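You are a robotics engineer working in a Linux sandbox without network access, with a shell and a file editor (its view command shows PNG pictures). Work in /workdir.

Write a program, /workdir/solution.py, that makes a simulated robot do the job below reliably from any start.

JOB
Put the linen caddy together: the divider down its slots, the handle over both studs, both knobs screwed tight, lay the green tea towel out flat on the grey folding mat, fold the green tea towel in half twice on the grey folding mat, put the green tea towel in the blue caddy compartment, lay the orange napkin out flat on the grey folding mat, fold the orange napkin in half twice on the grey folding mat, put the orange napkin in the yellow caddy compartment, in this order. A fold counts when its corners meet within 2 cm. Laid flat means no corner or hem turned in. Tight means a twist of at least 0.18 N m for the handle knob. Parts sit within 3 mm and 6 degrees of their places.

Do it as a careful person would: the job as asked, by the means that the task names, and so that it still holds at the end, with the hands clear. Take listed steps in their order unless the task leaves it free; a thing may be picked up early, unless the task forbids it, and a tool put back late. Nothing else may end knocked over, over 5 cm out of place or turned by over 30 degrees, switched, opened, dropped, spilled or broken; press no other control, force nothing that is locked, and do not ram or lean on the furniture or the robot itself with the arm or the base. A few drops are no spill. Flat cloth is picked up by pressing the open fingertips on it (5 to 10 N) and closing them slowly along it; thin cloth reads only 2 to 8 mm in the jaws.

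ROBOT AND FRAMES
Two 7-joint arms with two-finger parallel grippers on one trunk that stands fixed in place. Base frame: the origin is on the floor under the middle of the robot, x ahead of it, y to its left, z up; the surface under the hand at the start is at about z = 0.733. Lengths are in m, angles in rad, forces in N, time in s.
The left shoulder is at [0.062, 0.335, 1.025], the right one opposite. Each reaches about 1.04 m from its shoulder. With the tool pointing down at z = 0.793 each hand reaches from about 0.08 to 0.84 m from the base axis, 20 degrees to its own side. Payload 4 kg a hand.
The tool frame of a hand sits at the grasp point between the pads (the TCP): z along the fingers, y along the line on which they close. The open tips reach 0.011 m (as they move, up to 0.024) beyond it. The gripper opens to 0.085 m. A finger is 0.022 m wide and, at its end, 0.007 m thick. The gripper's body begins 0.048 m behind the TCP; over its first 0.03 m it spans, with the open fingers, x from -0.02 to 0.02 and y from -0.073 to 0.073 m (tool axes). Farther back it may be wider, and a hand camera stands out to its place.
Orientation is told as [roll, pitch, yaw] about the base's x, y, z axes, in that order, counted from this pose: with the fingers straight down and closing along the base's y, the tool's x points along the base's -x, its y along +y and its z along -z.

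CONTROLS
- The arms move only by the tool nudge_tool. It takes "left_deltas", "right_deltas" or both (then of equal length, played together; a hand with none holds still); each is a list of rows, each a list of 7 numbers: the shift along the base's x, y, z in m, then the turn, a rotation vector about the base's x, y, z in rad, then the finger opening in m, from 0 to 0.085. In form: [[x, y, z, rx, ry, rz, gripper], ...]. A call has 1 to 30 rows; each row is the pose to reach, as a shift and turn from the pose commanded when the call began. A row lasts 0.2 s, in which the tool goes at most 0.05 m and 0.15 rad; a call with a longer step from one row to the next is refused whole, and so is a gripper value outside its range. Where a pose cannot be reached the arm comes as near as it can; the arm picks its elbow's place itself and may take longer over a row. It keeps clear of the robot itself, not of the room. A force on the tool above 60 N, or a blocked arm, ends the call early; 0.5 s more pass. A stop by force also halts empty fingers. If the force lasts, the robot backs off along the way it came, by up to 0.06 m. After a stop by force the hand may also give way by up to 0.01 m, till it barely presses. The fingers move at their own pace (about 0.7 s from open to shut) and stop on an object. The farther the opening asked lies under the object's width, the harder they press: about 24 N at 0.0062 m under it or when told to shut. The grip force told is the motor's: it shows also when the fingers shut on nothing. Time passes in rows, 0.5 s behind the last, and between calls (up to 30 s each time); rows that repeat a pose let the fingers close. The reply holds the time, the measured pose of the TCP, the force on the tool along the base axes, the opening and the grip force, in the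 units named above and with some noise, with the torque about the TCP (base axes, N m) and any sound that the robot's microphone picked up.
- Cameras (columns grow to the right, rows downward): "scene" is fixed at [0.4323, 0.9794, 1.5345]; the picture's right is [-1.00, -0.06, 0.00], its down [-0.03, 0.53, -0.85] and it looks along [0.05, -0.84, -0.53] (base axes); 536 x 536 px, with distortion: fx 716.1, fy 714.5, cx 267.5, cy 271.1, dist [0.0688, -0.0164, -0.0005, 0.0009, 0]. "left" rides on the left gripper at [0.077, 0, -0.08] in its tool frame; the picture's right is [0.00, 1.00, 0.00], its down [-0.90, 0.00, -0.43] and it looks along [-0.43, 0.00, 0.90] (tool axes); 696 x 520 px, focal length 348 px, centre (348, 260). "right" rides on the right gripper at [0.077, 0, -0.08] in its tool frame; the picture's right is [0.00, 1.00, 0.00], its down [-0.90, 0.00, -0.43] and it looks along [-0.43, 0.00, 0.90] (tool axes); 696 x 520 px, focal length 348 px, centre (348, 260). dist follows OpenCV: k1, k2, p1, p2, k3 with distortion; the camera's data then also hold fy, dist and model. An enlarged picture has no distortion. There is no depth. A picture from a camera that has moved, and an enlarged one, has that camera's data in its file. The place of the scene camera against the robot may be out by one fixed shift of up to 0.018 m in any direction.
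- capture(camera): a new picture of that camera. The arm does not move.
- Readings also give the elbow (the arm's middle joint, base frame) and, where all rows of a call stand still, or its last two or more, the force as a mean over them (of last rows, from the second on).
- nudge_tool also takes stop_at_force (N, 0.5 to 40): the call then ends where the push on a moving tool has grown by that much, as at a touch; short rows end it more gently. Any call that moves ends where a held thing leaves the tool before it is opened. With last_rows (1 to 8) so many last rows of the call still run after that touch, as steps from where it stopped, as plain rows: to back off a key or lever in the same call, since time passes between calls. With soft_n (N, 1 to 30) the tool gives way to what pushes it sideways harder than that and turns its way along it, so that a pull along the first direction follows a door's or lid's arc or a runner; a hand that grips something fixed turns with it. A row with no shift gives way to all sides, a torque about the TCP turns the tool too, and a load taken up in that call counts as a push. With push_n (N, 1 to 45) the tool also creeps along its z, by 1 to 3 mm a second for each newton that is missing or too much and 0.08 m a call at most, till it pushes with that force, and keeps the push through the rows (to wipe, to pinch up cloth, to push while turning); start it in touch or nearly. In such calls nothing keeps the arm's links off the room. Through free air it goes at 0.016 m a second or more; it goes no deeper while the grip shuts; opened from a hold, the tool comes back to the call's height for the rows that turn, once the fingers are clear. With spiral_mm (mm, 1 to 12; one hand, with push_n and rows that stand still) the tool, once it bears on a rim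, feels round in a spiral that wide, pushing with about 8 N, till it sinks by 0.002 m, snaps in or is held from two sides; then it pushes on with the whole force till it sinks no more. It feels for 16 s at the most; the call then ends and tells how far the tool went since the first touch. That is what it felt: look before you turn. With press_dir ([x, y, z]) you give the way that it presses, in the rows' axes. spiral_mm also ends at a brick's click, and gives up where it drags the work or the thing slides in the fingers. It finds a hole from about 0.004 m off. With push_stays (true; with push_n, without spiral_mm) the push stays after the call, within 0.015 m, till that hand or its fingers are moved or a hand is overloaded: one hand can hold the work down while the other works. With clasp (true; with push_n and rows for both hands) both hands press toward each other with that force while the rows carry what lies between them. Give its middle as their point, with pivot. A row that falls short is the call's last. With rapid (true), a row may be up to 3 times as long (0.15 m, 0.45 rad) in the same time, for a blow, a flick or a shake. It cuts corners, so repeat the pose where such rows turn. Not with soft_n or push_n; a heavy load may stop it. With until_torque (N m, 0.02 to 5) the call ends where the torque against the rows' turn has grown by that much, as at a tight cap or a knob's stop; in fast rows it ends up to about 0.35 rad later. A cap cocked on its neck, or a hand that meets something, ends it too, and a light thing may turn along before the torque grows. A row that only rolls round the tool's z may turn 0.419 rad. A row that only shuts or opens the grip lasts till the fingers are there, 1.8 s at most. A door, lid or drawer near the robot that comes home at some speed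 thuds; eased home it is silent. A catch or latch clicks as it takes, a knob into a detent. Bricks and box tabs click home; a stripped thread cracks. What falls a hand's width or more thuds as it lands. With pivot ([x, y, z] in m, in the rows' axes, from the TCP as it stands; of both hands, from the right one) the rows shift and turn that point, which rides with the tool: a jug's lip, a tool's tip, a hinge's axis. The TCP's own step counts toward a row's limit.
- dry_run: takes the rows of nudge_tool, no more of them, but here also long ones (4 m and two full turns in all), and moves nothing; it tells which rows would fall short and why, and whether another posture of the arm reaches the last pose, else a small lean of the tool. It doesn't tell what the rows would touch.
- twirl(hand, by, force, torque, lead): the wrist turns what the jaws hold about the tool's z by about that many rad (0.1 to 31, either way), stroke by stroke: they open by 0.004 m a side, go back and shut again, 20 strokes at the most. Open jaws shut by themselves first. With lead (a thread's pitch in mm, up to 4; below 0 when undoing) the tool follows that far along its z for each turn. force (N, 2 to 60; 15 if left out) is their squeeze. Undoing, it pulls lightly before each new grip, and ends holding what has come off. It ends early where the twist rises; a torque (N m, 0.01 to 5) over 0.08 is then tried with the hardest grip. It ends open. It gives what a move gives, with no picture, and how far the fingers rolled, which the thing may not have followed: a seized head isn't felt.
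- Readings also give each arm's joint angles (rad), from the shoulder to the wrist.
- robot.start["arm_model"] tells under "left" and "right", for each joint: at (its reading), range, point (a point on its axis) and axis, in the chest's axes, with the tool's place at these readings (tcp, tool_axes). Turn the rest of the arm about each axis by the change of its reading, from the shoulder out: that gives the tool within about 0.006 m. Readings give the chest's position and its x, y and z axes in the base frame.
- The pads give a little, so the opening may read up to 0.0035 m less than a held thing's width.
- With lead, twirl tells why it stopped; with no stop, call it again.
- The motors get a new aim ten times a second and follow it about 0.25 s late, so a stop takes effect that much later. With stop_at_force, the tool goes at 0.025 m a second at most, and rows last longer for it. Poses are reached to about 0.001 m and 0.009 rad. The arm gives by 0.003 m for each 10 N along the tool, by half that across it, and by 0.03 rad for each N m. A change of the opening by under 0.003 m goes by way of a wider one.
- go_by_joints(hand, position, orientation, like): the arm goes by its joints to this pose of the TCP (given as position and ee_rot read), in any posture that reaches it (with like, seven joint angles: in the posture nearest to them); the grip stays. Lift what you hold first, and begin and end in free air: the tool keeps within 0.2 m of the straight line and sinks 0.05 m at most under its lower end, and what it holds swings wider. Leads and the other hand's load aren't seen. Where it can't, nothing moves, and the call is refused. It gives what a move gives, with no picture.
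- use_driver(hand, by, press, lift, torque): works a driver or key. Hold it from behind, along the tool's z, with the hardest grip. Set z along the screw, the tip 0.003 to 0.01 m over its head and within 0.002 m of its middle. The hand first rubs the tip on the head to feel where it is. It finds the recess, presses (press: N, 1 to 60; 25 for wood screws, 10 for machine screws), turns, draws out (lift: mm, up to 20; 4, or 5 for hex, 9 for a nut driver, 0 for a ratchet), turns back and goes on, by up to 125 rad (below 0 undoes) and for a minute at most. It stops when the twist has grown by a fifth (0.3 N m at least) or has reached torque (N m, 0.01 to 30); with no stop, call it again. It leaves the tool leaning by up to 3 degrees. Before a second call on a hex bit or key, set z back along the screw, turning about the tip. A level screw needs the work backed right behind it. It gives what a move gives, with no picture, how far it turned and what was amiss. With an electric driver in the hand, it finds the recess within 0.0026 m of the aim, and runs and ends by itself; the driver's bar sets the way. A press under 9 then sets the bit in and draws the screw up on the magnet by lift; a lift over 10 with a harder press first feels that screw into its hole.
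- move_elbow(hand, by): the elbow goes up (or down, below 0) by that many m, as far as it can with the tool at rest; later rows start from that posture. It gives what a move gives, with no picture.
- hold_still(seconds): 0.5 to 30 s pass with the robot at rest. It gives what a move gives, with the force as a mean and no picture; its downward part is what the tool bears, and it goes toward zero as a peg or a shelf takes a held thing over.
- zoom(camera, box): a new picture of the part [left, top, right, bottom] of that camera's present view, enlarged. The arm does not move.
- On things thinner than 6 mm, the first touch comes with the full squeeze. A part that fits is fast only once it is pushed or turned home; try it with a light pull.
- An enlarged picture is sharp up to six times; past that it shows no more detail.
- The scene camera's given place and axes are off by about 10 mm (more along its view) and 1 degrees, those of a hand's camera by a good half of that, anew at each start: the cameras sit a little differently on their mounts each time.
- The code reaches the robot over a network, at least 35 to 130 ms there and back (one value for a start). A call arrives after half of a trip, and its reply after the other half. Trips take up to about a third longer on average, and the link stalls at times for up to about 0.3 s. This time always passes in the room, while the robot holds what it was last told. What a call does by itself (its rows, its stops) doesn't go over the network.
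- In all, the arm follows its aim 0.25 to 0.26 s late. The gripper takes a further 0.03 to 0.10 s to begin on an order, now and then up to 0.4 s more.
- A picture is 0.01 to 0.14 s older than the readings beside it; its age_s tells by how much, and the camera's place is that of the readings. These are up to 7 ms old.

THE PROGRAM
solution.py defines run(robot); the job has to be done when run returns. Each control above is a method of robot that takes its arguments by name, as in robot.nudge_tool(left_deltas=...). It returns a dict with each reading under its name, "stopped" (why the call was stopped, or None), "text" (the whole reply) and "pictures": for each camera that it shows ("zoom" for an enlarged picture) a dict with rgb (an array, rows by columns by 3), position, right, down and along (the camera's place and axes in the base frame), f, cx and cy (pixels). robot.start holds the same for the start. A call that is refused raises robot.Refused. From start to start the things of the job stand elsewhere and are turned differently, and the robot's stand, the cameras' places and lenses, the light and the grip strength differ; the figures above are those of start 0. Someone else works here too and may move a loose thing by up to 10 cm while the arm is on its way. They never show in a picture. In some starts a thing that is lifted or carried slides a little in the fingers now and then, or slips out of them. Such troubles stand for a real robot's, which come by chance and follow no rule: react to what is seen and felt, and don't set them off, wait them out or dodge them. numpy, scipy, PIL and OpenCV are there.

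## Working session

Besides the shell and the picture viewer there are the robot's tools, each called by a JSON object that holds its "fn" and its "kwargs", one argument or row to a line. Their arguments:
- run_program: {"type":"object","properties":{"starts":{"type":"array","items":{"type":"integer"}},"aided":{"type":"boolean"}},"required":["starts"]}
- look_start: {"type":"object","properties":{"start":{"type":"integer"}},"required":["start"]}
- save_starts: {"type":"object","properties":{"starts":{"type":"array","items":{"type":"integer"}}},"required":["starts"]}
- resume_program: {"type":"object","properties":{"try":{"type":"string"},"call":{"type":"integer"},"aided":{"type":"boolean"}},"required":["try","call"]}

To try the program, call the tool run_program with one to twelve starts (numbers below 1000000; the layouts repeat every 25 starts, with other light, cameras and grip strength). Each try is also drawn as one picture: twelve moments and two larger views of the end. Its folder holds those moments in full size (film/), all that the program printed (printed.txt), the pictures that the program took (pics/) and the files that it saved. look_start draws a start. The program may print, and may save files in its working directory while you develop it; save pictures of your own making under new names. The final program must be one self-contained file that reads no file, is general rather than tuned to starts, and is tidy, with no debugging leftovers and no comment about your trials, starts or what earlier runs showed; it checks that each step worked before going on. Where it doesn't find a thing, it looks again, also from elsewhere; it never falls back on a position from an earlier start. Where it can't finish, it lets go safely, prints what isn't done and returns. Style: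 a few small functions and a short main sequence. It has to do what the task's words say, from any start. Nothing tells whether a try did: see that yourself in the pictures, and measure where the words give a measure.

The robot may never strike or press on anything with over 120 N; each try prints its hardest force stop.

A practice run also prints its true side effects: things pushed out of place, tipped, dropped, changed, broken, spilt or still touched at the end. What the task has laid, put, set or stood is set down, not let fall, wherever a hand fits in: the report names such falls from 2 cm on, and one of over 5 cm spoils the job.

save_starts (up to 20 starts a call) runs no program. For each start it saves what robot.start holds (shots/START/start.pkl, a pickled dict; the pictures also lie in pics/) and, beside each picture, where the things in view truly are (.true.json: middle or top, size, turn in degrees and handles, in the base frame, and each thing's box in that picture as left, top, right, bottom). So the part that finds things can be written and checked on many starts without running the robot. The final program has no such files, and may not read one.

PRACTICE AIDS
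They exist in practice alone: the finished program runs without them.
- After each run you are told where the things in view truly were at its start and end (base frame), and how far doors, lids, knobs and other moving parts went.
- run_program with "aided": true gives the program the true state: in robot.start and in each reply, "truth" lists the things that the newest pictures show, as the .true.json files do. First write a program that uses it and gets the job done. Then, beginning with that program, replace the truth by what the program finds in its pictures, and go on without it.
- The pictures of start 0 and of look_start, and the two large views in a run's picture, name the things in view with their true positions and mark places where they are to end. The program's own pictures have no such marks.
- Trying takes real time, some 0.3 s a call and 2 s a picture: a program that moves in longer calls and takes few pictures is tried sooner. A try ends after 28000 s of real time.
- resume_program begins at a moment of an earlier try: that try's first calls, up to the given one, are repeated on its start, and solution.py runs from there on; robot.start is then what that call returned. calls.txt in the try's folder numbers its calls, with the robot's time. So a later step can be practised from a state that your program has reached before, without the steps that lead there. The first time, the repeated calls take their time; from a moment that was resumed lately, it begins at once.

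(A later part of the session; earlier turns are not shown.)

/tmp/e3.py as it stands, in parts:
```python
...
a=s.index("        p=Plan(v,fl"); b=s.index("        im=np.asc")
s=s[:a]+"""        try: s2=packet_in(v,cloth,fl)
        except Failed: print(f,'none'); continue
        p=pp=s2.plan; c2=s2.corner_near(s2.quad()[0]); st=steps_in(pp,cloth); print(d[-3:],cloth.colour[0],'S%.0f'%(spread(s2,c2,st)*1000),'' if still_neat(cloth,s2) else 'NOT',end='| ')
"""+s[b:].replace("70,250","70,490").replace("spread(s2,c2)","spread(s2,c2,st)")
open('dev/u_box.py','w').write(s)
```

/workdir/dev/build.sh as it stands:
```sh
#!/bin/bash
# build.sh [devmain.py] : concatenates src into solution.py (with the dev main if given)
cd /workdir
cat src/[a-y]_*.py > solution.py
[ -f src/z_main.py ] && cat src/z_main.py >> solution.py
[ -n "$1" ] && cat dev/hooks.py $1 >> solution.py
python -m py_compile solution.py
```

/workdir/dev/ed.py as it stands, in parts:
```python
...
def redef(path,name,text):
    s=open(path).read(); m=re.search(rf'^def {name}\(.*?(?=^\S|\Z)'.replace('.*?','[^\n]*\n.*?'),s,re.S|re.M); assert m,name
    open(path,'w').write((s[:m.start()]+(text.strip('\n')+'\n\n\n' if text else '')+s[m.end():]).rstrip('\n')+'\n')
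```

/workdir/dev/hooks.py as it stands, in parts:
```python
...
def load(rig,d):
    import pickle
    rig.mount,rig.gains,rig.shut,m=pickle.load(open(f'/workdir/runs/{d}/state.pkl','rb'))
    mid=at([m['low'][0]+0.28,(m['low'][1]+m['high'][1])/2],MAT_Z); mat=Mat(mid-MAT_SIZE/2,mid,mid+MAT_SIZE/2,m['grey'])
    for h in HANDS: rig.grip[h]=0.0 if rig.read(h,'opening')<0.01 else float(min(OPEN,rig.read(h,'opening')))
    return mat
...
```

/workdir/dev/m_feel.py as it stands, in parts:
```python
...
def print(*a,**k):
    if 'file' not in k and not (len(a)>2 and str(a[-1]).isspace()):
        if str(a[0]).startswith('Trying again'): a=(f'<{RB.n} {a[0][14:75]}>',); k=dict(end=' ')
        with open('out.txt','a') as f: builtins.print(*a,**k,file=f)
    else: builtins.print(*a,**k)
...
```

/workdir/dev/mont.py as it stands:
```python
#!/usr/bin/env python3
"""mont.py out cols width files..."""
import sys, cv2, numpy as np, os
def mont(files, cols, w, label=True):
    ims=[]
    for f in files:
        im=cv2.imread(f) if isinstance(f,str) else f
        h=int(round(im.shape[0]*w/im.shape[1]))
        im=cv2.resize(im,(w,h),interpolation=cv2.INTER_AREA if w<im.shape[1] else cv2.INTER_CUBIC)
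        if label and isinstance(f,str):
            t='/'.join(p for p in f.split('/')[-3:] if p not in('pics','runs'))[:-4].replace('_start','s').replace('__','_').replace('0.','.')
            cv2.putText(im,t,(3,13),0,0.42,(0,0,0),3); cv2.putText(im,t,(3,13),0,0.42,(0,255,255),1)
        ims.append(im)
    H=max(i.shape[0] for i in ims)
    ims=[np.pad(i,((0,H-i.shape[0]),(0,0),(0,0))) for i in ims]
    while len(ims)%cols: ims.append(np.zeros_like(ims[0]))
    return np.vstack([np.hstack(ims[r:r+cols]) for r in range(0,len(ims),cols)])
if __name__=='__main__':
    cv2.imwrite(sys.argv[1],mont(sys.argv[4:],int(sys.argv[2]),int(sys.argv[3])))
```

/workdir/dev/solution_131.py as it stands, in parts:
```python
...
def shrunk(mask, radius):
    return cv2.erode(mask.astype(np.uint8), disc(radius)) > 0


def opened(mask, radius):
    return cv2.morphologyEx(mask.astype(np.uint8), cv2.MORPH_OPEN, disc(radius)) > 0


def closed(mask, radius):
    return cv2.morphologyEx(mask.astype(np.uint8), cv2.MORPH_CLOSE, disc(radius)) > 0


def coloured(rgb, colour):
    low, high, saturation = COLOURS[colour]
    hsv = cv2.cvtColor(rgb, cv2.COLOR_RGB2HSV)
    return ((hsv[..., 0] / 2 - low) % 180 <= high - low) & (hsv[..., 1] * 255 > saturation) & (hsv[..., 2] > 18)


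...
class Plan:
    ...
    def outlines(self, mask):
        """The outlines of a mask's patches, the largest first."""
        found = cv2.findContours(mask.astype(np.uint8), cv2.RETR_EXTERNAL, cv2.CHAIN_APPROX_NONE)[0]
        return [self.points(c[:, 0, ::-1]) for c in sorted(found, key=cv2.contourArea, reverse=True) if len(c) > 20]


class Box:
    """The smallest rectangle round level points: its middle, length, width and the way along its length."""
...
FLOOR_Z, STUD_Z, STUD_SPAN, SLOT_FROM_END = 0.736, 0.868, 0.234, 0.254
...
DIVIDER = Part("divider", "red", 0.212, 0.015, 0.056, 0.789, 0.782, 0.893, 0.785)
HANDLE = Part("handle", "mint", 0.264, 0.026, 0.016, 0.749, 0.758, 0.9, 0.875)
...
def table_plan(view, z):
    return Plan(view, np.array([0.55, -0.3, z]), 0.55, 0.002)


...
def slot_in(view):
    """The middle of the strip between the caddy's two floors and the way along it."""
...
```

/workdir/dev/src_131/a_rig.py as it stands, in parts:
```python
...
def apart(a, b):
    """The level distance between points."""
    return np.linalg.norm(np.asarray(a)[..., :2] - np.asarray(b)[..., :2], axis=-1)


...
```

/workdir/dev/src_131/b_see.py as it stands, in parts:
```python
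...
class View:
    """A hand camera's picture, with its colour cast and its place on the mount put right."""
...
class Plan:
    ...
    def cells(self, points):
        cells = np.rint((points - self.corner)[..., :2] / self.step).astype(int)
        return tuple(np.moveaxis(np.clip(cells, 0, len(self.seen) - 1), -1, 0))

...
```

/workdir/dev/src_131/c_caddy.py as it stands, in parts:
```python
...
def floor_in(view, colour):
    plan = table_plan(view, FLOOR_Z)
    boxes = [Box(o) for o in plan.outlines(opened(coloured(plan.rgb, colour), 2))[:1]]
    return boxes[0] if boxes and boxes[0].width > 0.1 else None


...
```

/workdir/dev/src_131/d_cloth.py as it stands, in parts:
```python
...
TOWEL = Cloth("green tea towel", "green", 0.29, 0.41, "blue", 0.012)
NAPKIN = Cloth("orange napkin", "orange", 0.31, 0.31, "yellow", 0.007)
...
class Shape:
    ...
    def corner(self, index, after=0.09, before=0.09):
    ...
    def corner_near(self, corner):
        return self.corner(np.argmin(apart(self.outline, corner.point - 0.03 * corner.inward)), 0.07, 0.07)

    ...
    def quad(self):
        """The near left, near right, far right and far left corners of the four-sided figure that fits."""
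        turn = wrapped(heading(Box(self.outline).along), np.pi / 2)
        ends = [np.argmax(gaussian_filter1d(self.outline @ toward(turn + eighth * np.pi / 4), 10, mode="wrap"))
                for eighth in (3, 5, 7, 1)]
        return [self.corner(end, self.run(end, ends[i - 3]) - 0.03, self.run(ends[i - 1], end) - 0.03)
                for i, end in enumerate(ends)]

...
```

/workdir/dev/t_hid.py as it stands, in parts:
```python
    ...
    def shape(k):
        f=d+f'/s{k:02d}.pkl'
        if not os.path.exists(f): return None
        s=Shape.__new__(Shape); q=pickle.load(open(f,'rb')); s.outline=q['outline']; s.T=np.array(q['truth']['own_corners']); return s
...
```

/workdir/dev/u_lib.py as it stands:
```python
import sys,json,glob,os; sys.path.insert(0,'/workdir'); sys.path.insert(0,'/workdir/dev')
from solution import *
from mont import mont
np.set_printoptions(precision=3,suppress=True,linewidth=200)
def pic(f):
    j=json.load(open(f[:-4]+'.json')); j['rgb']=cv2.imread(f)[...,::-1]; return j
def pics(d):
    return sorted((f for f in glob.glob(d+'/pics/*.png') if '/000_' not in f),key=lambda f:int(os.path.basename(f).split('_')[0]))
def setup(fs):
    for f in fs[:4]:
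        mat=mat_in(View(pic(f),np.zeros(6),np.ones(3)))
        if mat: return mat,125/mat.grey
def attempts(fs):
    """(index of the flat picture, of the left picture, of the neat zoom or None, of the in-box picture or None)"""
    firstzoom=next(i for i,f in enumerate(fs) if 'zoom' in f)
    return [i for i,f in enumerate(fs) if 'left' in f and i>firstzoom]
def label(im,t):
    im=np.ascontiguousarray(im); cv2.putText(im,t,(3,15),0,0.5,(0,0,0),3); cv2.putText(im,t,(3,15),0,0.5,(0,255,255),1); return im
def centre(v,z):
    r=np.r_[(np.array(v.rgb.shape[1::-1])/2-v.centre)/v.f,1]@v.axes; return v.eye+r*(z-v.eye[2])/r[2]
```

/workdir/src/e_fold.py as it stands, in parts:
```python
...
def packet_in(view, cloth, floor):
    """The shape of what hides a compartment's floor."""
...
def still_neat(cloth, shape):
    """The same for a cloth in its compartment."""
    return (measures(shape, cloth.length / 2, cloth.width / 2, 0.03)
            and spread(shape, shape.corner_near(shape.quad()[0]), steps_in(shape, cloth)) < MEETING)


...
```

View /workdir/view/a.png

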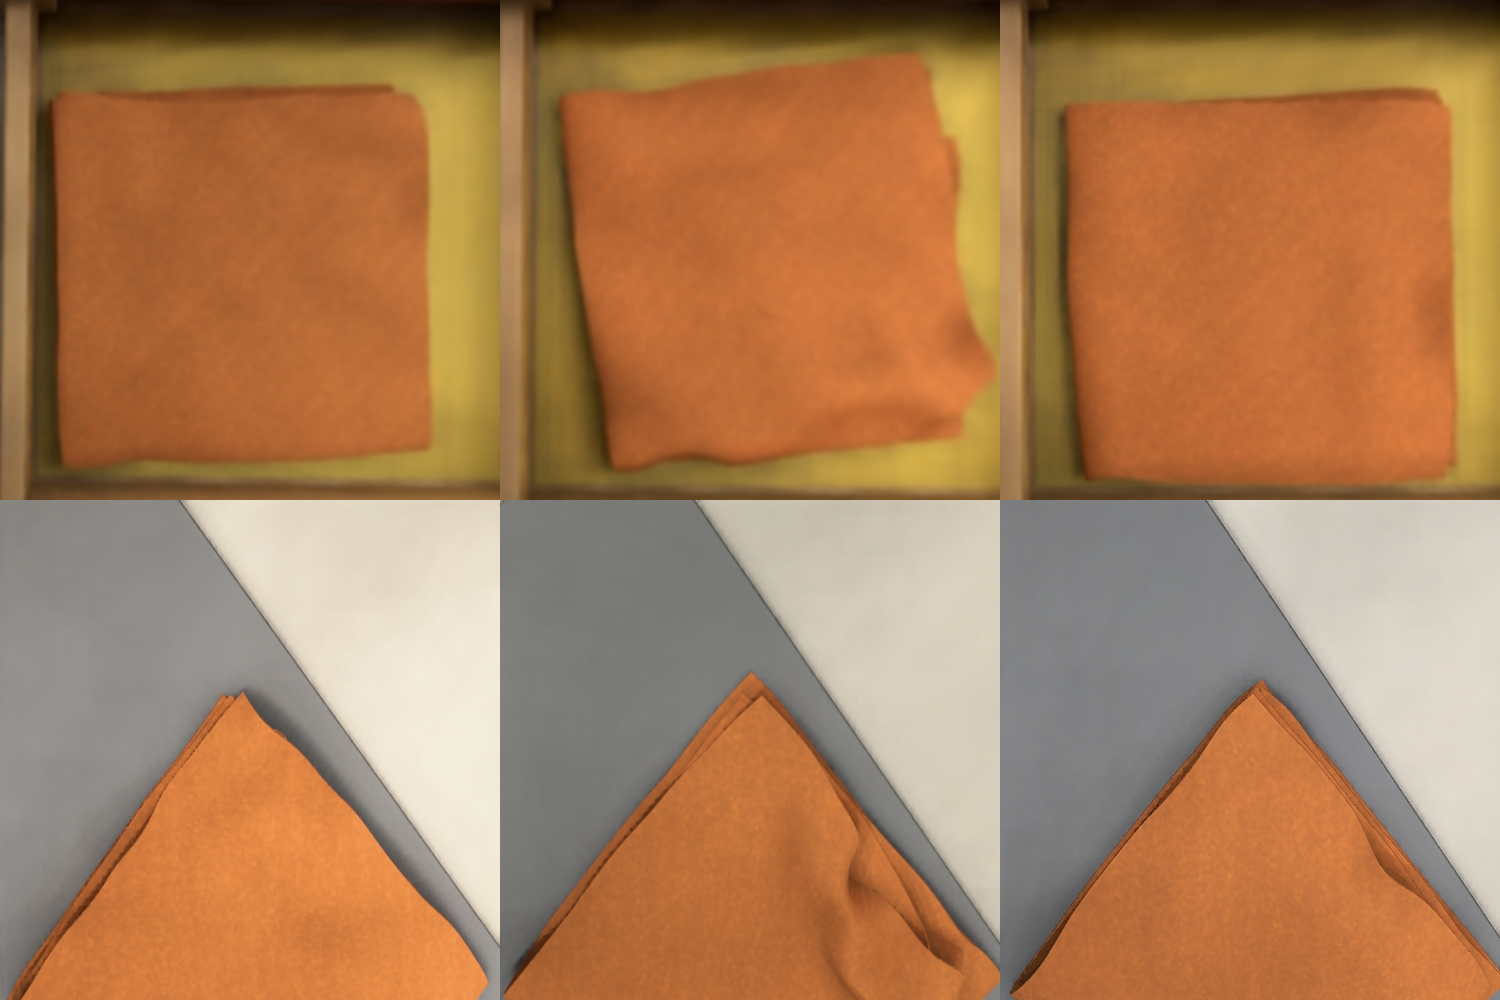

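```bash
cd /workdir/dev; cat > u_notch.py <<'E'
from u_lib import *
import pickle
def notches(shape, corner):
    near = shape.outline.take(corner.index + np.arange(-32, 33), axis=0, mode="wrap")
    chords = (near[2:] - near[:-2]) @ [1, 1j, 0]
    turn=-np.angle(chords[2:]/chords[:-2])
    return turn, near[2:-2]
out=[];cs=[]
for run in sys.argv[1:]:
  for d in sorted(glob.glob(f'/workdir/runs/{run}_start*')):
    fs=pics(d); mat,g=setup(fs); V=lambda f:View(pic(f),np.zeros(6),g)
    for i,f in enumerate(fs):
        if 'right' not in f: continue
        e=json.load(open(f[:-4]+'.json'))['position']
        if not (e[1]<mat.low[1]-0.1 and 1.04<e[2]<1.085 and i>60): continue
        v=V(f); cloth=TOWEL if centre(v,.74)[0]<mat.middle[0] else NAPKIN
        prev=[q for q in fs[:i] if 'right' in q]
        fl=floor_in(V(prev[-1]),cloth.floor) or floor_in(V(prev[-2]),cloth.floor)
        if fl is None: continue
        try: s2=packet_in(v,cloth,fl)
        except Failed: continue
        c2=s2.corner_near(s2.quad()[0]); t,p=notches(s2,c2)
        k=np.flatnonzero((t==maximum_filter1d(t,7))&(t>0.25))
        out.append((d[-3:],cloth,s2))
        if len(k):
            print(d[-3:],cloth.colour[0],[(round(t[j],2),round(1000*apart(p[j],c2.point))) for j in k],'short %.0f'%(c2.short*1000),'' if still_neat(cloth,s2) else 'NOT')
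            pp=s2.plan; im=np.ascontiguousarray(np.uint8((pp.rgb*1.3).clip(0,255)))
            for j in k: cv2.circle(im,tuple(int(q) for q in pp.cells(p[j])[::-1]),6,(255,255,255),1)
            u=np.clip(np.array(pp.cells(c2.point+0.03*c2.inward)),80,480)
            cs.append(label(im[u[0]-80:u[0]+80,u[1]-80:u[1]+80,::-1],f'{d[-3:]}'))
pickle.dump(out,open('/tmp/shapes.pkl','wb'))
cv2.imwrite('/workdir/view/a.png',mont(cs,7,220))
E
python3 u_notch.py 125 126 131
```

```text
201 g [(np.float64(0.25), 53)] short 7 
203 o [(np.float64(0.44), 12)] short 7 
207 g [(np.float64(0.48), 9)] short 8 
207 o [(np.float64(0.38), 14)] short 8 NOT
213 o [(np.float64(0.57), 15)] short 12 
215 o [(np.float64(0.73), 18)] short 12 NOT
216 g [(np.float64(0.26), 6)] short 5 
218 o [(np.float64(0.27), 21)] short 4 
221 g [(np.float64(0.33), 11)] short 6 
222 o [(np.float64(0.51), 12)] short 4 NOT
227 o [(np.float64(0.48), 11)] short 6 NOT
229 g [(np.float64(0.55), 9)] short 6 
229 o [(np.float64(0.36), 13)] short 9 
234 o [(np.float64(0.64), 34)] short 9 
```

View /workdir/view/a.png

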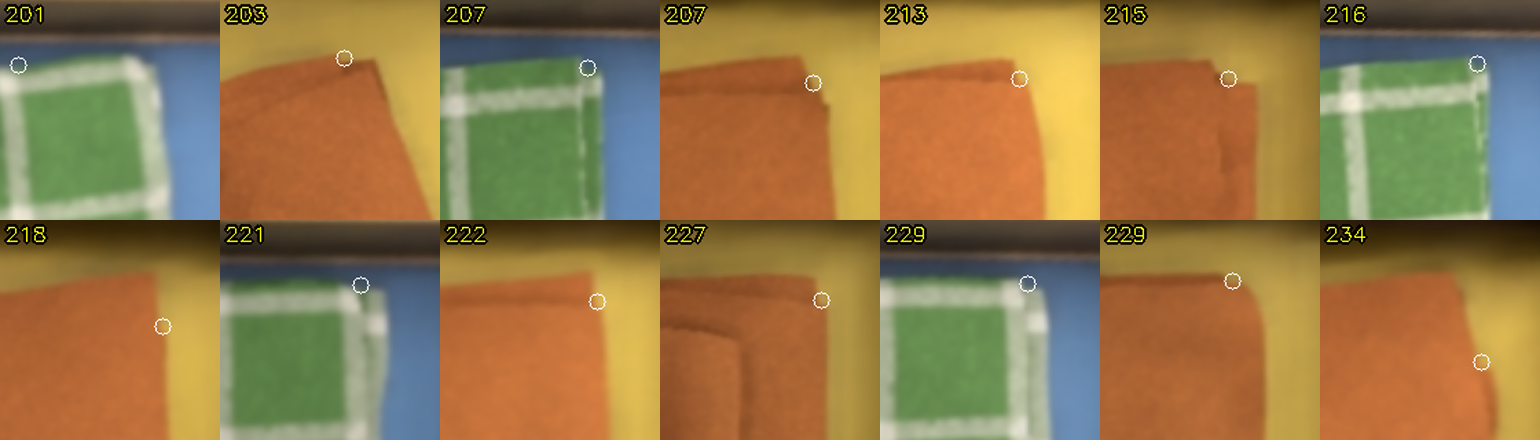

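```bash
cd /workdir; sed -n 1,48p src/c_caddy.py; sed -n '/^def caddy_frame/,$p' src/c_caddy.py; sed -n '/^class Box/,/^def /p' src/b_see.py; sed -n '/def outlines/,/^$/p' src/b_see.py; cd dev; python3 - <<'E'
from u_lib import *
fs=pics('/workdir/runs/131_start236'); print(len(fs))
cv2.imwrite('/workdir/view/a.png',mont(fs[-6:],3,500))
E
```

```text
# ---------------------------------------------------------------- finding the things on the table

Mat, MAT_SIZE = namedtuple("Mat", "low middle high grey"), np.array([0.56, 0.45, 0])
FLOOR_Z, STUD_Z, STUD_SPAN, SLOT_FROM_END = 0.736, 0.868, 0.234, 0.254
LEAST_TURN = 25  # rad that a knob must have run down its stud before a stiff twist means that it is tight
# Colour, size, the level of its outline on the mat, and the TCP's height to take it, once entered and when seated.
Part = namedtuple("Part", "name colour length width height top take_z enter_z seat_z")
DIVIDER = Part("divider", "red", 0.212, 0.015, 0.056, 0.789, 0.782, 0.893, 0.785)
HANDLE = Part("handle", "mint", 0.264, 0.026, 0.016, 0.749, 0.758, 0.9, 0.875)
KNOB = Part("knob", None, 0.03, 0.03, 0.023, 0.748, 0.760, 0.903, 0.8985)
PROBES = sorted(((along, across) for along in range(-3, 4) for across in (-1, 0, 1)), key=lambda p: np.hypot(*p))
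# The x, y and yaw of the views that cover the table.
OVERVIEWS = ((0.44, -0.3, 0.45), (0.6, -0.3, 0.45), (0.55, -0.5, 1.57), (0.52, -0.28, 3.14), (0.55, -0.25, 4.71))


def search(rig, name, find):
    """What find makes of the first overview in which it finds anything."""
    for *point, yaw in OVERVIEWS:
        found = find(rig.look(RIGHT, at(point, MAT_Z), 0.55, yaw))
        if found is not None:
            return found
    raise Failed(f"the {name} is nowhere to be seen")


def table_plan(view, z):
    return Plan(view, np.array([0.55, -0.3, z]), 0.55, 0.002)


def mat_in(view):
    """The mat: the largest even grey patch. Its colour comes with it."""
    plan = table_plan(view, MAT_Z)
    shade = np.log(plan.rgb + 1)
    dull = plan.seen & (np.ptp(shade, axis=2) < 0.2)
    dull[:, :200] = dull[:, 400:] = dull[:200] = dull[350:] = False
    grey = np.median(plan.rgb[dull], axis=0)
    shade = cv2.blur(shade - np.log(grey + 1), (3, 3))
    even = opened((np.ptp(shade, axis=2) < 0.07) & (np.abs(shade[..., 1] + 0.1) < 0.35), 6)
    for outline in plan.outlines(even)[:1]:
        low, high = np.percentile(outline, [3, 97], axis=0)
        middle = at([low[0] + MAT_SIZE[0] / 2, (low[1] + high[1]) / 2], MAT_Z)  # the far edge may lie in shadow
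        border = (plan.seen & ~even)[plan.cells(middle - 0.29 * AHEAD + np.outer(np.linspace(-0.2, 0.2), ASIDE))]
        if between(high - low - MAT_SIZE, [-0.11, -0.02, 0], [0.03, 0.02, 0]) and border.mean() > 0.5:
            return Mat(middle - MAT_SIZE / 2, middle, middle + MAT_SIZE / 2, grey)
    return None


def caddy_frame(studs, part):
    """Points along the caddy's rim and posts, and along the handle if that comes before this part."""
    far, near = (at(stud, 0.765) for stud in studs)
    ahead = np.cross(unit(near - far), UP)
    way = [far + 0.105 * UP, far, far - 0.26 * ahead, near - 0.26 * ahead, near + 0.22 * ahead, far + 0.22 * ahead, far]
    edges = [*zip(way, way[1:]), (near, near + 0.105 * UP), (far + 0.095 * UP, near + 0.095 * UP)]
    return np.vstack([np.linspace(*edge) for edge in edges[:7 + (part is KNOB)]])


def roomiest(mat, frame, points, yaws, opening):
    """Of the poses with the fingertips astride one of the points, the one with most room round it, and that room."""
    def room_at(p):
        balls = np.vstack([hull_of(p), hull_of(p)[-2:] + np.outer([1, -1], axes_of(p)[:, 1]) * (opening / 2 - 0.02)])
        free = np.minimum(cdist(balls, frame).min(axis=1) - 0.014, mat.high[0] + 0.02 - balls[:, 0])
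        return min(*(free - np.r_[HULL[:-2, 3], [0.005] * 4]), 0.012) - 0.008 * np.hypot(*p[4:])
    poses = [reaching(RIGHT, point + 0.011 * abs(lean) * UP, wrist_yaw(RIGHT, point, yaw, yaw % (2 * np.pi)),
                      lean * toward(yaw), offset=tip_reach(opening) * UP)
             for point, yaw, lean in product(points, yaws, np.linspace(-0.5, 0.5, 11))]
    return max(((room_at(p), p) for p in poses), key=lambda option: option[0])


def fetch(rig, mat, part, box, studs):
    """Grips a part as it lies and lifts it out. One that lies too close to a wall is only drawn away from that."""
    frame, opening = caddy_frame(studs, part), min(box.width + 0.022, OPEN)
    points = box.middle + np.outer([0] if part is KNOB else [0, 0.035, -0.035], box.along)
    yaws = heading(box.along) + np.arange(0, 6, np.pi / (6 if part is KNOB else 1))
    room_left, grip = roomiest(mat, frame, points - UP * min(0.03, box.middle[2] - 0.738), yaws, opening)
    if room_left > 0:
        rig.travel({RIGHT: drawn_back(grip, 0.15)}, opening, 0.96)
        rig.move({RIGHT: grip}, stop_at_force=5)
        rig.fingers([RIGHT], 0)
        if rig.width(RIGHT) > 0.012 and rig.move({RIGHT: drawn_back(grip, 0.15)}, stop_at_force=5):
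            return
        rig.release([RIGHT], opening, 0.15)
    press = roomiest(mat, frame, points, yaws, 0)[1]
    rig.travel({RIGHT: drawn_back(press, 0.15)}, 0.001, 0.96)
    rig.move({RIGHT: drawn_back(press, -0.03)}, stop_at_force=2)
    away = at(np.mean(studs, axis=0) - box.middle)
    away -= 0.12 * np.sign(away[0]) * AHEAD if part is KNOB else box.along * (away @ box.along)
    rig.drag(RIGHT, 0.035 * (ASIDE if box.middle[1] > studs[1][1] else unit(away)))
    rig.release([RIGHT], opening, 0.1)
    raise Failed(f"the {part.name} lay too close to a wall")


def put_down(rig, hand, p):
    """Sets the held part down from above this pose; the height at which it bore on the mat."""
    rig.go({hand: shifted(p, 0.06 * UP)}, speed=0.1)
    z = rig.lower(hand, MAT_Z, 10)
    rig.release([hand], min(rig.width(hand) + 0.024, OPEN))
    return z


def roll_over(rig, part, spot):
    """Stands a bar up that lies on its side: the right hand holds it out, and the left takes it by its other sides."""
    meet = at(spot, 0.81)
    right = drawn_back(pose(meet, np.pi, np.pi / 4 * ASIDE), 0.756 - MAT_Z - part.width / 2)
    left = drawn_back(pose(meet - 0.058 * AHEAD, 0, -np.pi / 4 * ASIDE), part.take_z - MAT_Z - part.height / 2)
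    rig.go({RIGHT: pose(at(spot, 0.8), np.pi)})
    rig.lower(RIGHT, 0.756, 8)
    rig.fingers([RIGHT], 0)
    rig.go({RIGHT: [pose(meet, np.pi), right]}, speed=0.1)
    rig.travel({LEFT: drawn_back(left, 0.08)}, part.width + 0.03)
    rig.move({LEFT: left}, stop_at_force=8)
    rig.fingers([LEFT], 0)
    if abs(rig.width(LEFT) - part.width) > 0.005:
        rig.release([LEFT], OPEN)
        put_down(rig, RIGHT, pose(at(spot, 0.756), np.pi))
    else:
        rig.release([RIGHT], OPEN)
        rig.park(RIGHT)
        put_down(rig, LEFT, pose(at(spot - 0.058 * AHEAD, part.take_z - 0.03), 0))
    rig.park(LEFT)


def tumble(rig, box, spot):
    """Gives a knob a quarter turn end over end: it is taken leaning one way, and set down leaning the other."""
    yaw = wrist_yaw(RIGHT, box.middle, heading(box.along) + np.pi / 2, np.pi / 2)
    grip = drawn_back(pose(at(box.middle, MAT_Z + 0.015), yaw, 0.6 * toward(yaw)), 0.016)
    rig.travel({RIGHT: drawn_back(grip, 0.04)}, 0.055)
    rig.move({RIGHT: grip}, stop_at_force=5)
    rig.fingers([RIGHT], 0)
    rig.go({RIGHT: shifted(grip, 0.05 * UP)})
    put_down(rig, RIGHT, drawn_back(pose(at(spot, MAT_Z), np.pi / 2, (0.6 - np.pi / 2) * ASIDE), 0.016))


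def upright(plan, box, part):
    """Whether the part stands as it should. A knob that is upside down shows its dark hole."""
    value, reach = plan.rgb.max(axis=2), apart(plan.grid, box.middle)
    if part is KNOB:
        return box.width > 0.87 * box.length and value[reach < 0.008].min() > 0.5 * np.median(value[reach < 0.012])
    return abs(box.width - part.width) < abs(box.width - part.height)


def restore(rig, mat, part, box, studs):
    """Brings a fallen part to stand on the mat the right way up."""
    spot = free_spot(rig, mat)
    fetch(rig, mat, part, box, studs)
    here, width = rig.pose(RIGHT), rig.width(RIGHT)
    over = pose(at(spot, 0.77), np.pi, here[4:] @ toward(here[3])[:2] * toward(np.pi))
    rig.travel({RIGHT: level(over, 0.96)}, clear=0.96)
    put_down(rig, RIGHT, over)
    if part is not KNOB and abs(width - part.height) < 0.004:
        roll_over(rig, part, spot)
    for _ in range(5 * (part is KNOB)):
        _, plan, box = close_look(rig, mat, part, at(spot, part.top))
        if upright(plan, box, part):
            return
        tumble(rig, box, spot)


# ---------------------------------------------------------------- putting the caddy together

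def knob_yaw(box, post, plan):
    """The yaw that keeps the hand and its camera off the caddy's post and the fingers off dark things."""
    def room(yaw):
        x, y = -toward(yaw), toward(yaw + np.pi / 2)
        corners = box.middle + [0.095 * x, -0.065 * x, 0.06 * y, -0.06 * y, 0.08 * x + 0.04 * y, 0.08 * x - 0.04 * y]
        under = plan.rgb[plan.cells(box.middle + np.outer([-0.035, 0.035], y))].min() / np.median(plan.rgb)
        return min(apart(corners, post).min(), 0.06) + 0.1 * min(under, 0.6) - 0.001 * abs(yaw - np.pi / 2)
    return max(heading(box.middle - SHOULDER[RIGHT]) + np.arange(0.4, 5.9, 0.1), key=room)


def grasp(rig, part):
    rig.fingers([RIGHT], 0)
    if abs(rig.width(RIGHT) - part.width + 0.001) > 0.003:
        rig.fingers([RIGHT], OPEN)
        raise Failed(f"the {part.name} is not in the fingers")


def take_part(rig, mat, part, studs):
    """Picks the part up after a last look from close by. Gives the pose of the grip."""
    box = find_part(rig, mat, part)
    view, plan, box = close_look(rig, mat, part, box.middle, box.along)
    at_caddy = box.middle[1] - max(abs(box.along[1]) * part.length / 2, 0.035) < mat.low[1] - 0.01
    if at_caddy or not upright(plan, box, part):
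        scale = min(max(part.length / box.length, part.width / box.width * (part is KNOB)),
                    (view.eye[2] - KNOB.top) / (view.eye[2] - part.top))  # what seems too large lies higher
        box.middle, box.width = view.eye + (box.middle - view.eye) * scale, box.width * scale
        restore(rig, mat, part, box, studs)
        raise Failed(f"the {part.name} had fallen")
    if part is KNOB:
        yaw = knob_yaw(box, studs[1], plan)
    else:
        holes = holes_in(view, box) if part is HANDLE else [None]
        if all(h is not None for h in holes):
            box.middle, box.along = np.mean(holes, axis=0), unit(holes[1] - holes[0])
        yaw = wrist_yaw(RIGHT, box.middle, heading(box.along), rig.pose(RIGHT)[3])
    grip = reaching(RIGHT, at(box.middle, part.take_z), yaw)
    rig.travel({RIGHT: shifted(grip, 0.045 * UP)}, part.width + 0.024)
    rig.settle(RIGHT, shifted(grip, 0.045 * UP))
    if rig.lower(RIGHT, part.take_z, 8) > part.take_z + 0.004:
        raise Failed(f"the fingers met something on the way to the {part.name}")
    rig.settle(RIGHT, grip)
    grasp(rig, part)
    return rig.pose(RIGHT)


def feel_down(rig, start, z, force):
    """Lowers the held part to a height, trying a little to each side where it catches. True if it gets there."""
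    for probe in PROBES:
        above = shifted(level(start, rig.pose(RIGHT)[2]), axes_of(start) @ np.r_[probe, -3] * [0.0013, 0.001, 0.0013])
        if any(probe):
            rig.go({RIGHT: [level(rig.pose(RIGHT), above[2]), above]}, speed=0.02)
            rig.settle(RIGHT, above)
        if rig.lower(RIGHT, z - 0.003, force, 0.008) < z:
            return True
    return False


def spiral_down(rig, start, z, force):
    """As feel_down, for a part that is held firmly enough to be pressed on."""
    for width in (3, 4):
        if rig.lower(RIGHT, z - 0.003, 2 * force) > z:
            rig.call("nudge_tool", right_deltas=[[0.0] * 7] * 2, push_n=8, spiral_mm=width)
        if rig.pose(RIGHT)[2] < z:
            return True
        rig.go({RIGHT: [level(rig.pose(RIGHT), start[2]), start]})
    return False


def slid_by(rig, over, beside):
    """How far the knob has slid down in the fingers, from a touch on the handle."""
    rig.travel({RIGHT: shifted(over, beside + 0.02 * UP - 0.07 * AHEAD)})
    rig.travel({RIGHT: shifted(over, beside)})
    slid = rig.lower(RIGHT, 0.88, 3, 0.012) - KNOB.take_z - HANDLE.height - HANDLE.seat_z + HANDLE.take_z
    rig.go({RIGHT: shifted(over, beside + slid * UP)})
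    return slid if 0.0015 < slid < 0.012 else 0


def seat_part(rig, part, grip, place, yaw, beside=None):
    """Lowers the held part into its place, or else lays it back."""
    over = pose(at(place, 0.92), yaw, grip[4:] @ toward(grip[3])[:2] * toward(yaw))
    if part is KNOB:
        slid = slid_by(rig, over, beside)
        rig.settle(RIGHT, shifted(over, slid * UP))
        seated = (spiral_down(rig, shifted(over, slid * UP), part.enter_z + slid, 1.5)
                  and feel_down(rig, rig.pose(RIGHT), part.seat_z + slid + 0.0025, 4.5))
    else:
        rig.travel({RIGHT: shifted(over, 0.01 * UP)}, clear=0.96)
        rig.settle(RIGHT, over)
        seated = feel_down(rig, over, part.enter_z, 1.5) and feel_down(rig, rig.pose(RIGHT), part.seat_z + 0.011, 4.5)
    lowest = part.seat_z - (0.007 if part is KNOB else 0.003)  # a knob may also slide up in the fingers
    if not seated or rig.lower(RIGHT, lowest - 0.005, 6, 0.008) < lowest:
        rig.travel({RIGHT: shifted(grip, 0.03 * UP)}, clear=0.96)
        put_down(rig, RIGHT, shifted(grip, -0.03 * UP))
        raise Failed(f"the {part.name} did not go into its place")
    rig.fingers([RIGHT], part.width + 0.02)


def press_home(rig, part, middle, along):
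    """Presses on a bar to both sides of its middle, and feels whether it is right down."""
    top, yaw = MAT_Z + part.height + part.seat_z - part.take_z, rig.pose(RIGHT)[3]
    rig.go({RIGHT: level(rig.pose(RIGHT), top + TIP + 0.015)})
    rig.fingers([RIGHT], 0.001)
    proud = []
    for side in (1, -1, 1):
        above = pose(at(middle + side * along, top + TIP + 0.015), yaw)
        rig.go({RIGHT: [level(rig.pose(RIGHT), above[2]), above]})
        proud.append(rig.lower(RIGHT, top, 10, 0.012) - TIP - top)
    if max(proud[1:]) > 0.002:
        raise Failed(f"the {part.name} is not right down")


def check_divider(rig, mat):
    view, middle, _ = find_slot(rig)
    box = part_in(table_plan(view, DIVIDER.top), DIVIDER, mat, middle)
    if box is None or apart(box.middle, middle) > 0.02:
        raise Failed("the divider is not in its slots")


def fit_bar(rig, mat, part):
    far, near = studs = [find_stud(rig, place) for place in stud_places(rig)]
    grip = take_part(rig, mat, part, studs)
    middle = (far + near) / 2
    seat_part(rig, part, grip, middle, wrist_yaw(RIGHT, middle, heading(near - far), grip[3]))
    press_home(rig, part, middle, 0.04 * unit(near - far) * (part is HANDLE))
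    if part is DIVIDER:
        retry(2, check_divider, rig, mat)


def fit_knob(rig, mat, end):
    studs = stud_places(rig)
    stud = find_stud(rig, studs[end])
    seat_part(rig, KNOB, take_part(rig, mat, KNOB, studs), stud, 2.6, 0.05 * unit(studs[1 - end] - studs[end]))
    rig.settle(RIGHT, pose(at(rig.pose(RIGHT), KNOB.seat_z), 2.6))
    grasp(rig, KNOB)


def tighten(rig):
    """Screws the knob between the fingers down till it is tight. One that binds on the way is backed off."""
    turned = 0
    for _ in range(10):
        reply = rig.call("twirl", hand=RIGHT, by=31, lead=1.0, torque=0.25)
        turned += abs(reply["fingers rolled"])
        if reply["stopped"] and turned < LEAST_TURN:
            turned -= abs(rig.call("twirl", hand=RIGHT, by=-min(turned + 0.1, 6), lead=-1.0)["fingers rolled"])
        elif "torque asked" in (reply["stopped"] or ""):
            return
    raise Failed("a knob does not get tight")


def assemble(rig, mat):
    for part in (DIVIDER, HANDLE):
        retry(8, fit_bar, rig, mat, part)
    for end in (0, 1):
        retry(8, fit_knob, rig, mat, end)
        tighten(rig)
class Box:
    """The smallest rectangle round level points: its middle, length, width and the way along its length."""

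    def __init__(self, points):
        (x, y), size, degrees = cv2.minAreaRect(np.float32(points[:, :2] * 1000))
        self.middle = np.array([x / 1000, y / 1000, points[0, 2]])
        self.width, self.length = np.sort(size) / 1000
        self.along = toward(np.radians(degrees + 90 * (size[1] > size[0])))


def spot(view, near, radius, within, by_colour=False):
    def outlines(self, mask):
        """The outlines of a mask's patches, the largest first."""
        found = cv2.findContours(mask.astype(np.uint8), cv2.RETR_EXTERNAL, cv2.CHAIN_APPROX_NONE)[0]
        return [self.points(c[:, 0, ::-1]) for c in sorted(found, key=cv2.contourArea, reverse=True) if len(c) > 20]

65
```

View /workdir/view/a.png

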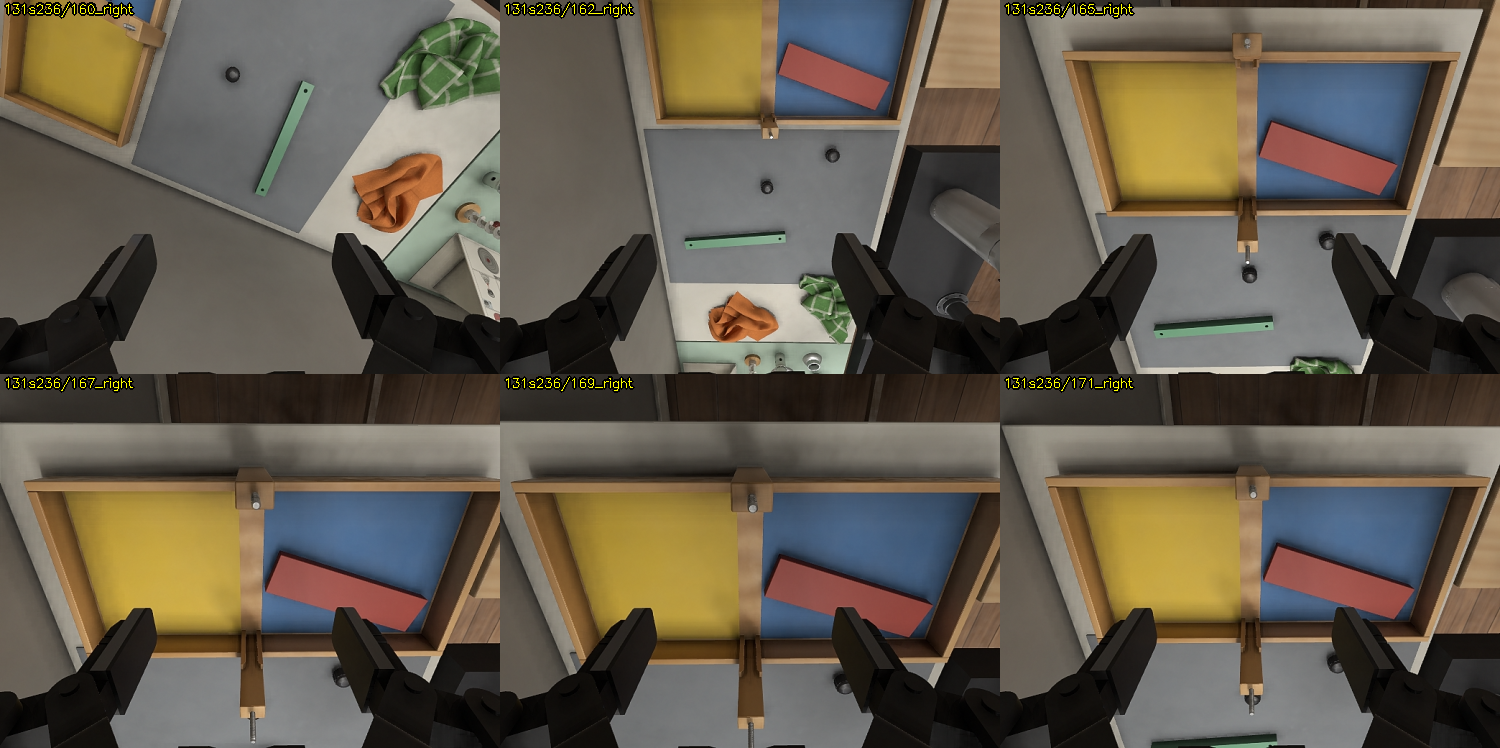

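```bash
cd /workdir; cat dev/ed.py | head -30; cd dev; python3 - <<'E'
from ed import *
redef(C,'floor_in','''def floor_in(view, colour):
    """The box of a compartment's floor, also where a fallen bar lies across it, or None."""
    plan = table_plan(view, FLOOR_Z)
    floor, *bars = (opened(coloured(plan.rgb, c), 2) for c in (colour, DIVIDER.colour, HANDLE.colour))
    boxes = [Box(o) for o in plan.outlines(floor | closed(floor, 25) & ~shrunk(~np.any(bars, axis=0), 5))[:1]]
    return boxes[0] if boxes and boxes[0].width > 0.1 else None
''')
E
cd ..; dev/build.sh; cd dev; cat > /tmp/slot.py <<'E'
import sys; sys.path.insert(0,'/workdir/dev')
from u_lib import *
import solution_131 as old, time
from multiprocessing import Pool
def one(d):
    fs=pics(d); mat,g=setup(fs); out=[]; n=0
    for i,f in enumerate(fs):
        if 'right' not in f: continue
        e=json.load(open(f[:-4]+'.json'))['position']
        if not (e[1]<mat.low[1]-0.05 and e[2]>1.09) and not 13<i<17: continue
        v=View(pic(f),np.zeros(6),g); n+=1
        for c in ('blue','yellow'):
            a,b=old.floor_in(v,c),floor_in(v,c)
            if (a is None)!=(b is None) or a and apart(a.middle,b.middle)>0.001:
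                out.append(f"{os.path.basename(f)} {c} {a and a.middle[:2]} {b and b.middle[:2]} {(slot_in(v) or [None])[0]}")
    return d[-3:],n,out[:3],len(out)
for r in Pool(6).map(one,sorted(glob.glob('/workdir/runs/12[56]_start*')+glob.glob('/workdir/runs/131_start*'))):
    if r[3]: print(*r)
fs=pics('/workdir/runs/131_start236'); mat,g=setup(fs)
for f in fs[13:18]+fs[-4:-3]:
    t=time.time(); print(f[-14:],slot_in(View(pic(f),np.zeros(6),g)),round(time.time()-t,2))
E
python3 /tmp/slot.py
cd /workdir; for d in runs/12[56]_start* runs/131_start*; do echo -n "${d: -3}: "; head -14 $d/printed.txt | sed -E 's/.*row ([0-9]+) \((l|r)[a-z]+ hand\): the held.*/\1\2/; s/.*blocked.*/BLK/; s/.*60 N.*/60N/; s/^(Trying|The|Not).*/./' | tr '\n' ' '; echo; done
```

```text
import re
A,B,C,D,F,Z=[f'/workdir/src/{x}.py' for x in ('a_rig','b_see','c_caddy','d_cloth','e_fold','z_main')]
H='/workdir/dev/hooks.py'; M='/workdir/dev/m_full.py'
def sub(path, old, new, n=1):
    s=open(path).read(); assert s.count(old)>=1,(path,old); open(path,'w').write(s.replace(old,new) if n==0 else s.replace(old,new,n))
def redef(path,name,text):
    s=open(path).read(); m=re.search(rf'^def {name}\(.*?(?=^\S|\Z)'.replace('.*?','[^\n]*\n.*?'),s,re.S|re.M); assert m,name
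    open(path,'w').write((s[:m.start()]+(text.strip('\n')+'\n\n\n' if text else '')+s[m.end():]).rstrip('\n')+'\n')
208 9 ['527_right.png yellow [ 0.718 -0.563] [ 0.689 -0.562] [ 0.556 -0.56   0.736]'] 1
236 15 ['074_right.png blue [ 0.385 -0.673] [ 0.385 -0.642] [ 0.524 -0.642  0.736]', '088_right.png blue [ 0.385 -0.668] [ 0.385 -0.636] [ 0.524 -0.636  0.736]', '091_right.png blue [ 0.383 -0.673] [ 0.383 -0.642] [ 0.522 -0.642  0.736]'] 12
/044_right.png (array([ 0.56 , -0.652,  0.736]), array([ 0.,  1., -0.])) 0.18
/046_right.png (array([ 0.56 , -0.652,  0.736]), array([ 0.,  1., -0.])) 0.18
/049_right.png (array([ 0.524, -0.642,  0.736]), array([0., 1., 0.])) 0.18
/051_right.png (array([ 0.522, -0.644,  0.736]), array([ 0.,  1., -0.])) 0.19
/053_right.png None 0.19
/165_right.png (array([ 0.522, -0.642,  0.736]), array([ 0.,  1., -0.])) 0.18
200: 12l 4r 6r 12r . 
201: . 10l 11l . . 
202: . . . 
203: 18l 4l . 19r . 
204: 4r . . . 
205: 3r . 
206: 8r . 9r 10l . 
207: 7r 4r 17r . 
208: . 17l 11r . . 
209: . 4r . 15r 18l 3r 9r . 
210: 1l 14l . 
211: 4l . 
212: . 
213: 9r . . 12r . 
214: . . 4r 12l 1l . 
215: . . . 
216: . . . 
217: 7r . . 5r 3r . 3r 13l . 14l 7r . 
218: . . 
219: . 16r 4r 3r 17l 12r 8r . . 3r . 9r . . 
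220: . 
221: . . . 
222: . . . 15l . 
223: . 
224: . 2r . . . . 3r 12l 3r . 
225: . 4r . . 11l . 
226: 1r . 5r . . . . . . 
227: 3r . . . . 
228: 12r . . 21r 5l 5r 5l 17r 8r 9r 11r 17r 7r 60N 
229: 12l 3l . . 
230: . 19l . . 
231: 3r . 
232: . . . 
233: 4r . 5l BLK 4l 7r 9r 10r 60N 5r 9r 13r 8r 11r 
234: 2r . 5r . . 16l 11l 14l 4r 11l . 3r 3r . 
236: 16r . . . . . . . 
```

```bash
cd /workdir; for r in 125 126 131; do echo == $r; cat runs/${r}_start*/printed.txt | grep -v "held thing\|blocked" | sed -E 's/\(.*//' | sort | uniq -c | sort -rn | cut -c1-100; done; for d in runs/131_start*; do echo -n "${d: -3}:$(tail -1 $d/calls.txt | cut -d' ' -f2) "; done; echo; cat dev/u_neat.py; cd dev; python3 u_neat.py 131
```

```text
== 125
     12 The caddy is put together, with the tea towel and the napkin folded in it.
      4 Trying again: the pinch took no cloth.
      3 Trying again: the corners of the orange napkin do not meet.
      2 Trying again: the arm does not get to the cloth.
      1 Trying again: the orange napkin did not stay neatly folded.
      1 Trying again: the fingers met something on the way to the handle.
      1 Trying again: the divider had fallen.
== 126
     12 The caddy is put together, with the tea towel and the napkin folded in it.
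      4 Trying again: the corners of the orange napkin do not meet.
      3 Trying again: the pinch took no cloth.
      3 Trying again: the orange napkin did not stay neatly folded.
      3 Trying again: the cloth does not come taut between the hands.
      2 Trying again: the knob did not go into its place.
      2 Trying again: the handle did not go into its place.
      2 Trying again: the divider had fallen.
      1 Trying again: the knob had fallen.
      1 Trying again: the divider did not go into its place.
      1 Trying again: the corners of the green tea towel do not meet.
      1 Trying again: the arm does not get to the cloth.
== 131
     10 Trying again: the pinch took no cloth.
      9 Trying again: the corners of the orange napkin do not meet.
      9 The caddy is put together, with the tea towel and the napkin folded in it.
      6 Trying again: a stud is not to be seen.
      4 Trying again: the green tea towel is nowhere to be seen.
      4 Trying again: the cloth does not come taut between the hands.
      3 Trying again: the knob had fallen.
      3 Trying again: the green tea towel does not come to lie flat.
      2 Trying again: the handle is not in the fingers.
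      2 Trying again: a move was cut short 
      1 Trying again: the orange napkin did not stay neatly folded.
      1 Trying again: the knob lay too close to a wall.
      1 Trying again: the corners of the green tea towel do not meet.
      1 Trying again: the cloth lies where the hands cannot get at it.
      1 Not done: the green tea towel, the orange napkin; the green tea towel is nowhere to be seen.
      1 Not done: the caddy, the green tea towel, the orange napkin; a stud is not to be seen.
224:3074.6 225:2950.8 226:3042.0 227:2854.2 228:3737.1 229:2483.1 230:3445.6 231:1608.3 232:2381.7 233:1982.8 234:5566.1 236:190.9 
from u_lib import *
ims=[]
for d in sorted(glob.glob(f'/workdir/runs/{sys.argv[1]}_start*')):
    fs=pics(d); mat,g=setup(fs); V=lambda f:View(pic(f),np.zeros(6),g)
    for i in attempts(fs):
        if i+4>=len(fs) or 'zoom' not in fs[i+4]: print(d[-3:],os.path.basename(fs[i]),'no neat zoom'); continue
        pl=cloth_plan(mat,V(fs[i+2]))
        cloth=TOWEL if (s:=cloth_in(pl,TOWEL,mat)) else NAPKIN
        s=cloth_in(pl,cloth,mat); c=s.quad()[0]
        p=Plan(V(fs[i+4]),c.point+0.025*c.inward,0.08,0.0005)
        s2,c2=corner_in(p,mat,cloth,c)
        S=spread(s2,c2)
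        print(d[-3:],os.path.basename(fs[i]),cloth.colour,'S%.1f'%(S*1000),'short %.1f curl %.1f'%(c2.short*1000,curl(s2,c2)*1000),s.sides())
        if S<0.0195:
            u=np.clip(np.array(p.cells(c2.point+0.025*c2.inward)),70,250)
            ims.append(label(cv2.resize(np.uint8(p.rgb.clip(0,255))[u[0]-70:u[0]+70,u[1]-70:u[1]+70,::-1],(256,256),interpolation=cv2.INTER_CUBIC),f'{d[-3:]} S{S*1000:.0f}'))
cv2.imwrite('/workdir/view/a.png',mont(ims,6,256))
224 442_left.png green S18.7 short 3.9 curl 5.3 [0.149 0.213 0.143 0.21 ]
224 596_left.png green S6.7 short 7.4 curl 10.1 [0.143 0.211 0.139 0.21 ]
224 781_left.png orange S10.6 short 10.0 curl 14.4 [0.161 0.161 0.156 0.159]
224 939_left.png orange S10.1 short 7.3 curl 9.1 [0.161 0.163 0.156 0.16 ]
224 1286_left.png orange S2.4 short 3.6 curl 6.1 [0.156 0.16  0.157 0.164]
225 604_left.png green S9.9 short 0.8 curl -0.6 [0.135 0.206 0.13  0.198]
225 831_left.png no neat zoom
225 1287_left.png orange S9.1 short 5.9 curl 9.6 [0.15  0.156 0.152 0.163]
226 402_left.png green S9.1 short 4.1 curl 4.0 [0.14  0.197 0.137 0.201]
226 611_left.png orange S28.6 short 11.4 curl 14.0 [0.155 0.149 0.15  0.159]
226 854_left.png no neat zoom
226 1126_left.png no neat zoom
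226 1277_left.png orange S11.6 short 3.3 curl 4.9 [0.148 0.153 0.151 0.155]
227 362_left.png green S8.7 short 2.5 curl 3.8 [0.142 0.212 0.145 0.206]
227 739_left.png orange S11.3 short 2.6 curl 4.2 [0.16  0.156 0.158 0.163]
227 1186_left.png orange S10.8 short 3.3 curl 5.5 [0.158 0.162 0.159 0.164]
229 487_left.png green S5.8 short 5.1 curl 3.7 [0.142 0.208 0.128 0.203]
229 1037_left.png orange S4.2 short 4.9 curl 6.2 [0.157 0.161 0.153 0.154]
230 1359_left.png green S9.0 short 6.0 curl 9.5 [0.145 0.207 0.138 0.204]
230 1514_left.png orange S4.7 short 1.5 curl 1.9 [0.152 0.155 0.156 0.156]
231 338_left.png green S8.4 short 7.8 curl 8.7 [0.165 0.209 0.149 0.205]
231 615_left.png orange S10.6 short -0.2 curl -1.1 [0.178 0.161 0.167 0.161]
232 613_left.png green S4.8 short 4.4 curl 7.2 [0.145 0.206 0.139 0.207]
232 793_left.png no neat zoom
232 990_left.png orange S16.7 short 3.3 curl 4.0 [0.16  0.16  0.155 0.157]
233 412_left.png green S10.7 short 3.8 curl 3.5 [0.144 0.202 0.141 0.211]
234 683_left.png green S4.2 short 4.5 curl 7.4 [0.148 0.206 0.145 0.215]
234 1479_left.png orange S19.9 short 3.4 curl 3.3 [0.162 0.165 0.158 0.159]
234 1727_left.png orange S21.4 short 0.4 curl -0.3 [0.159 0.167 0.159 0.156]
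234 2336_left.png orange S14.8 short 8.5 curl 9.6 [0.158 0.162 0.159 0.166]
234 2557_left.png orange S10.7 short 2.8 curl 4.3 [0.156 0.161 0.156 0.161]Traceback (most recent call last):
  File "/workdir/dev/u_neat.py", line 5, in <module>
    for i in attempts(fs):
             ~~~~~~~~^^^^
  File "/workdir/dev/u_lib.py", line 15, in attempts
    firstzoom=next(i for i,f in enumerate(fs) if 'zoom' in f)
StopIteration
```

View /workdir/view/a.png

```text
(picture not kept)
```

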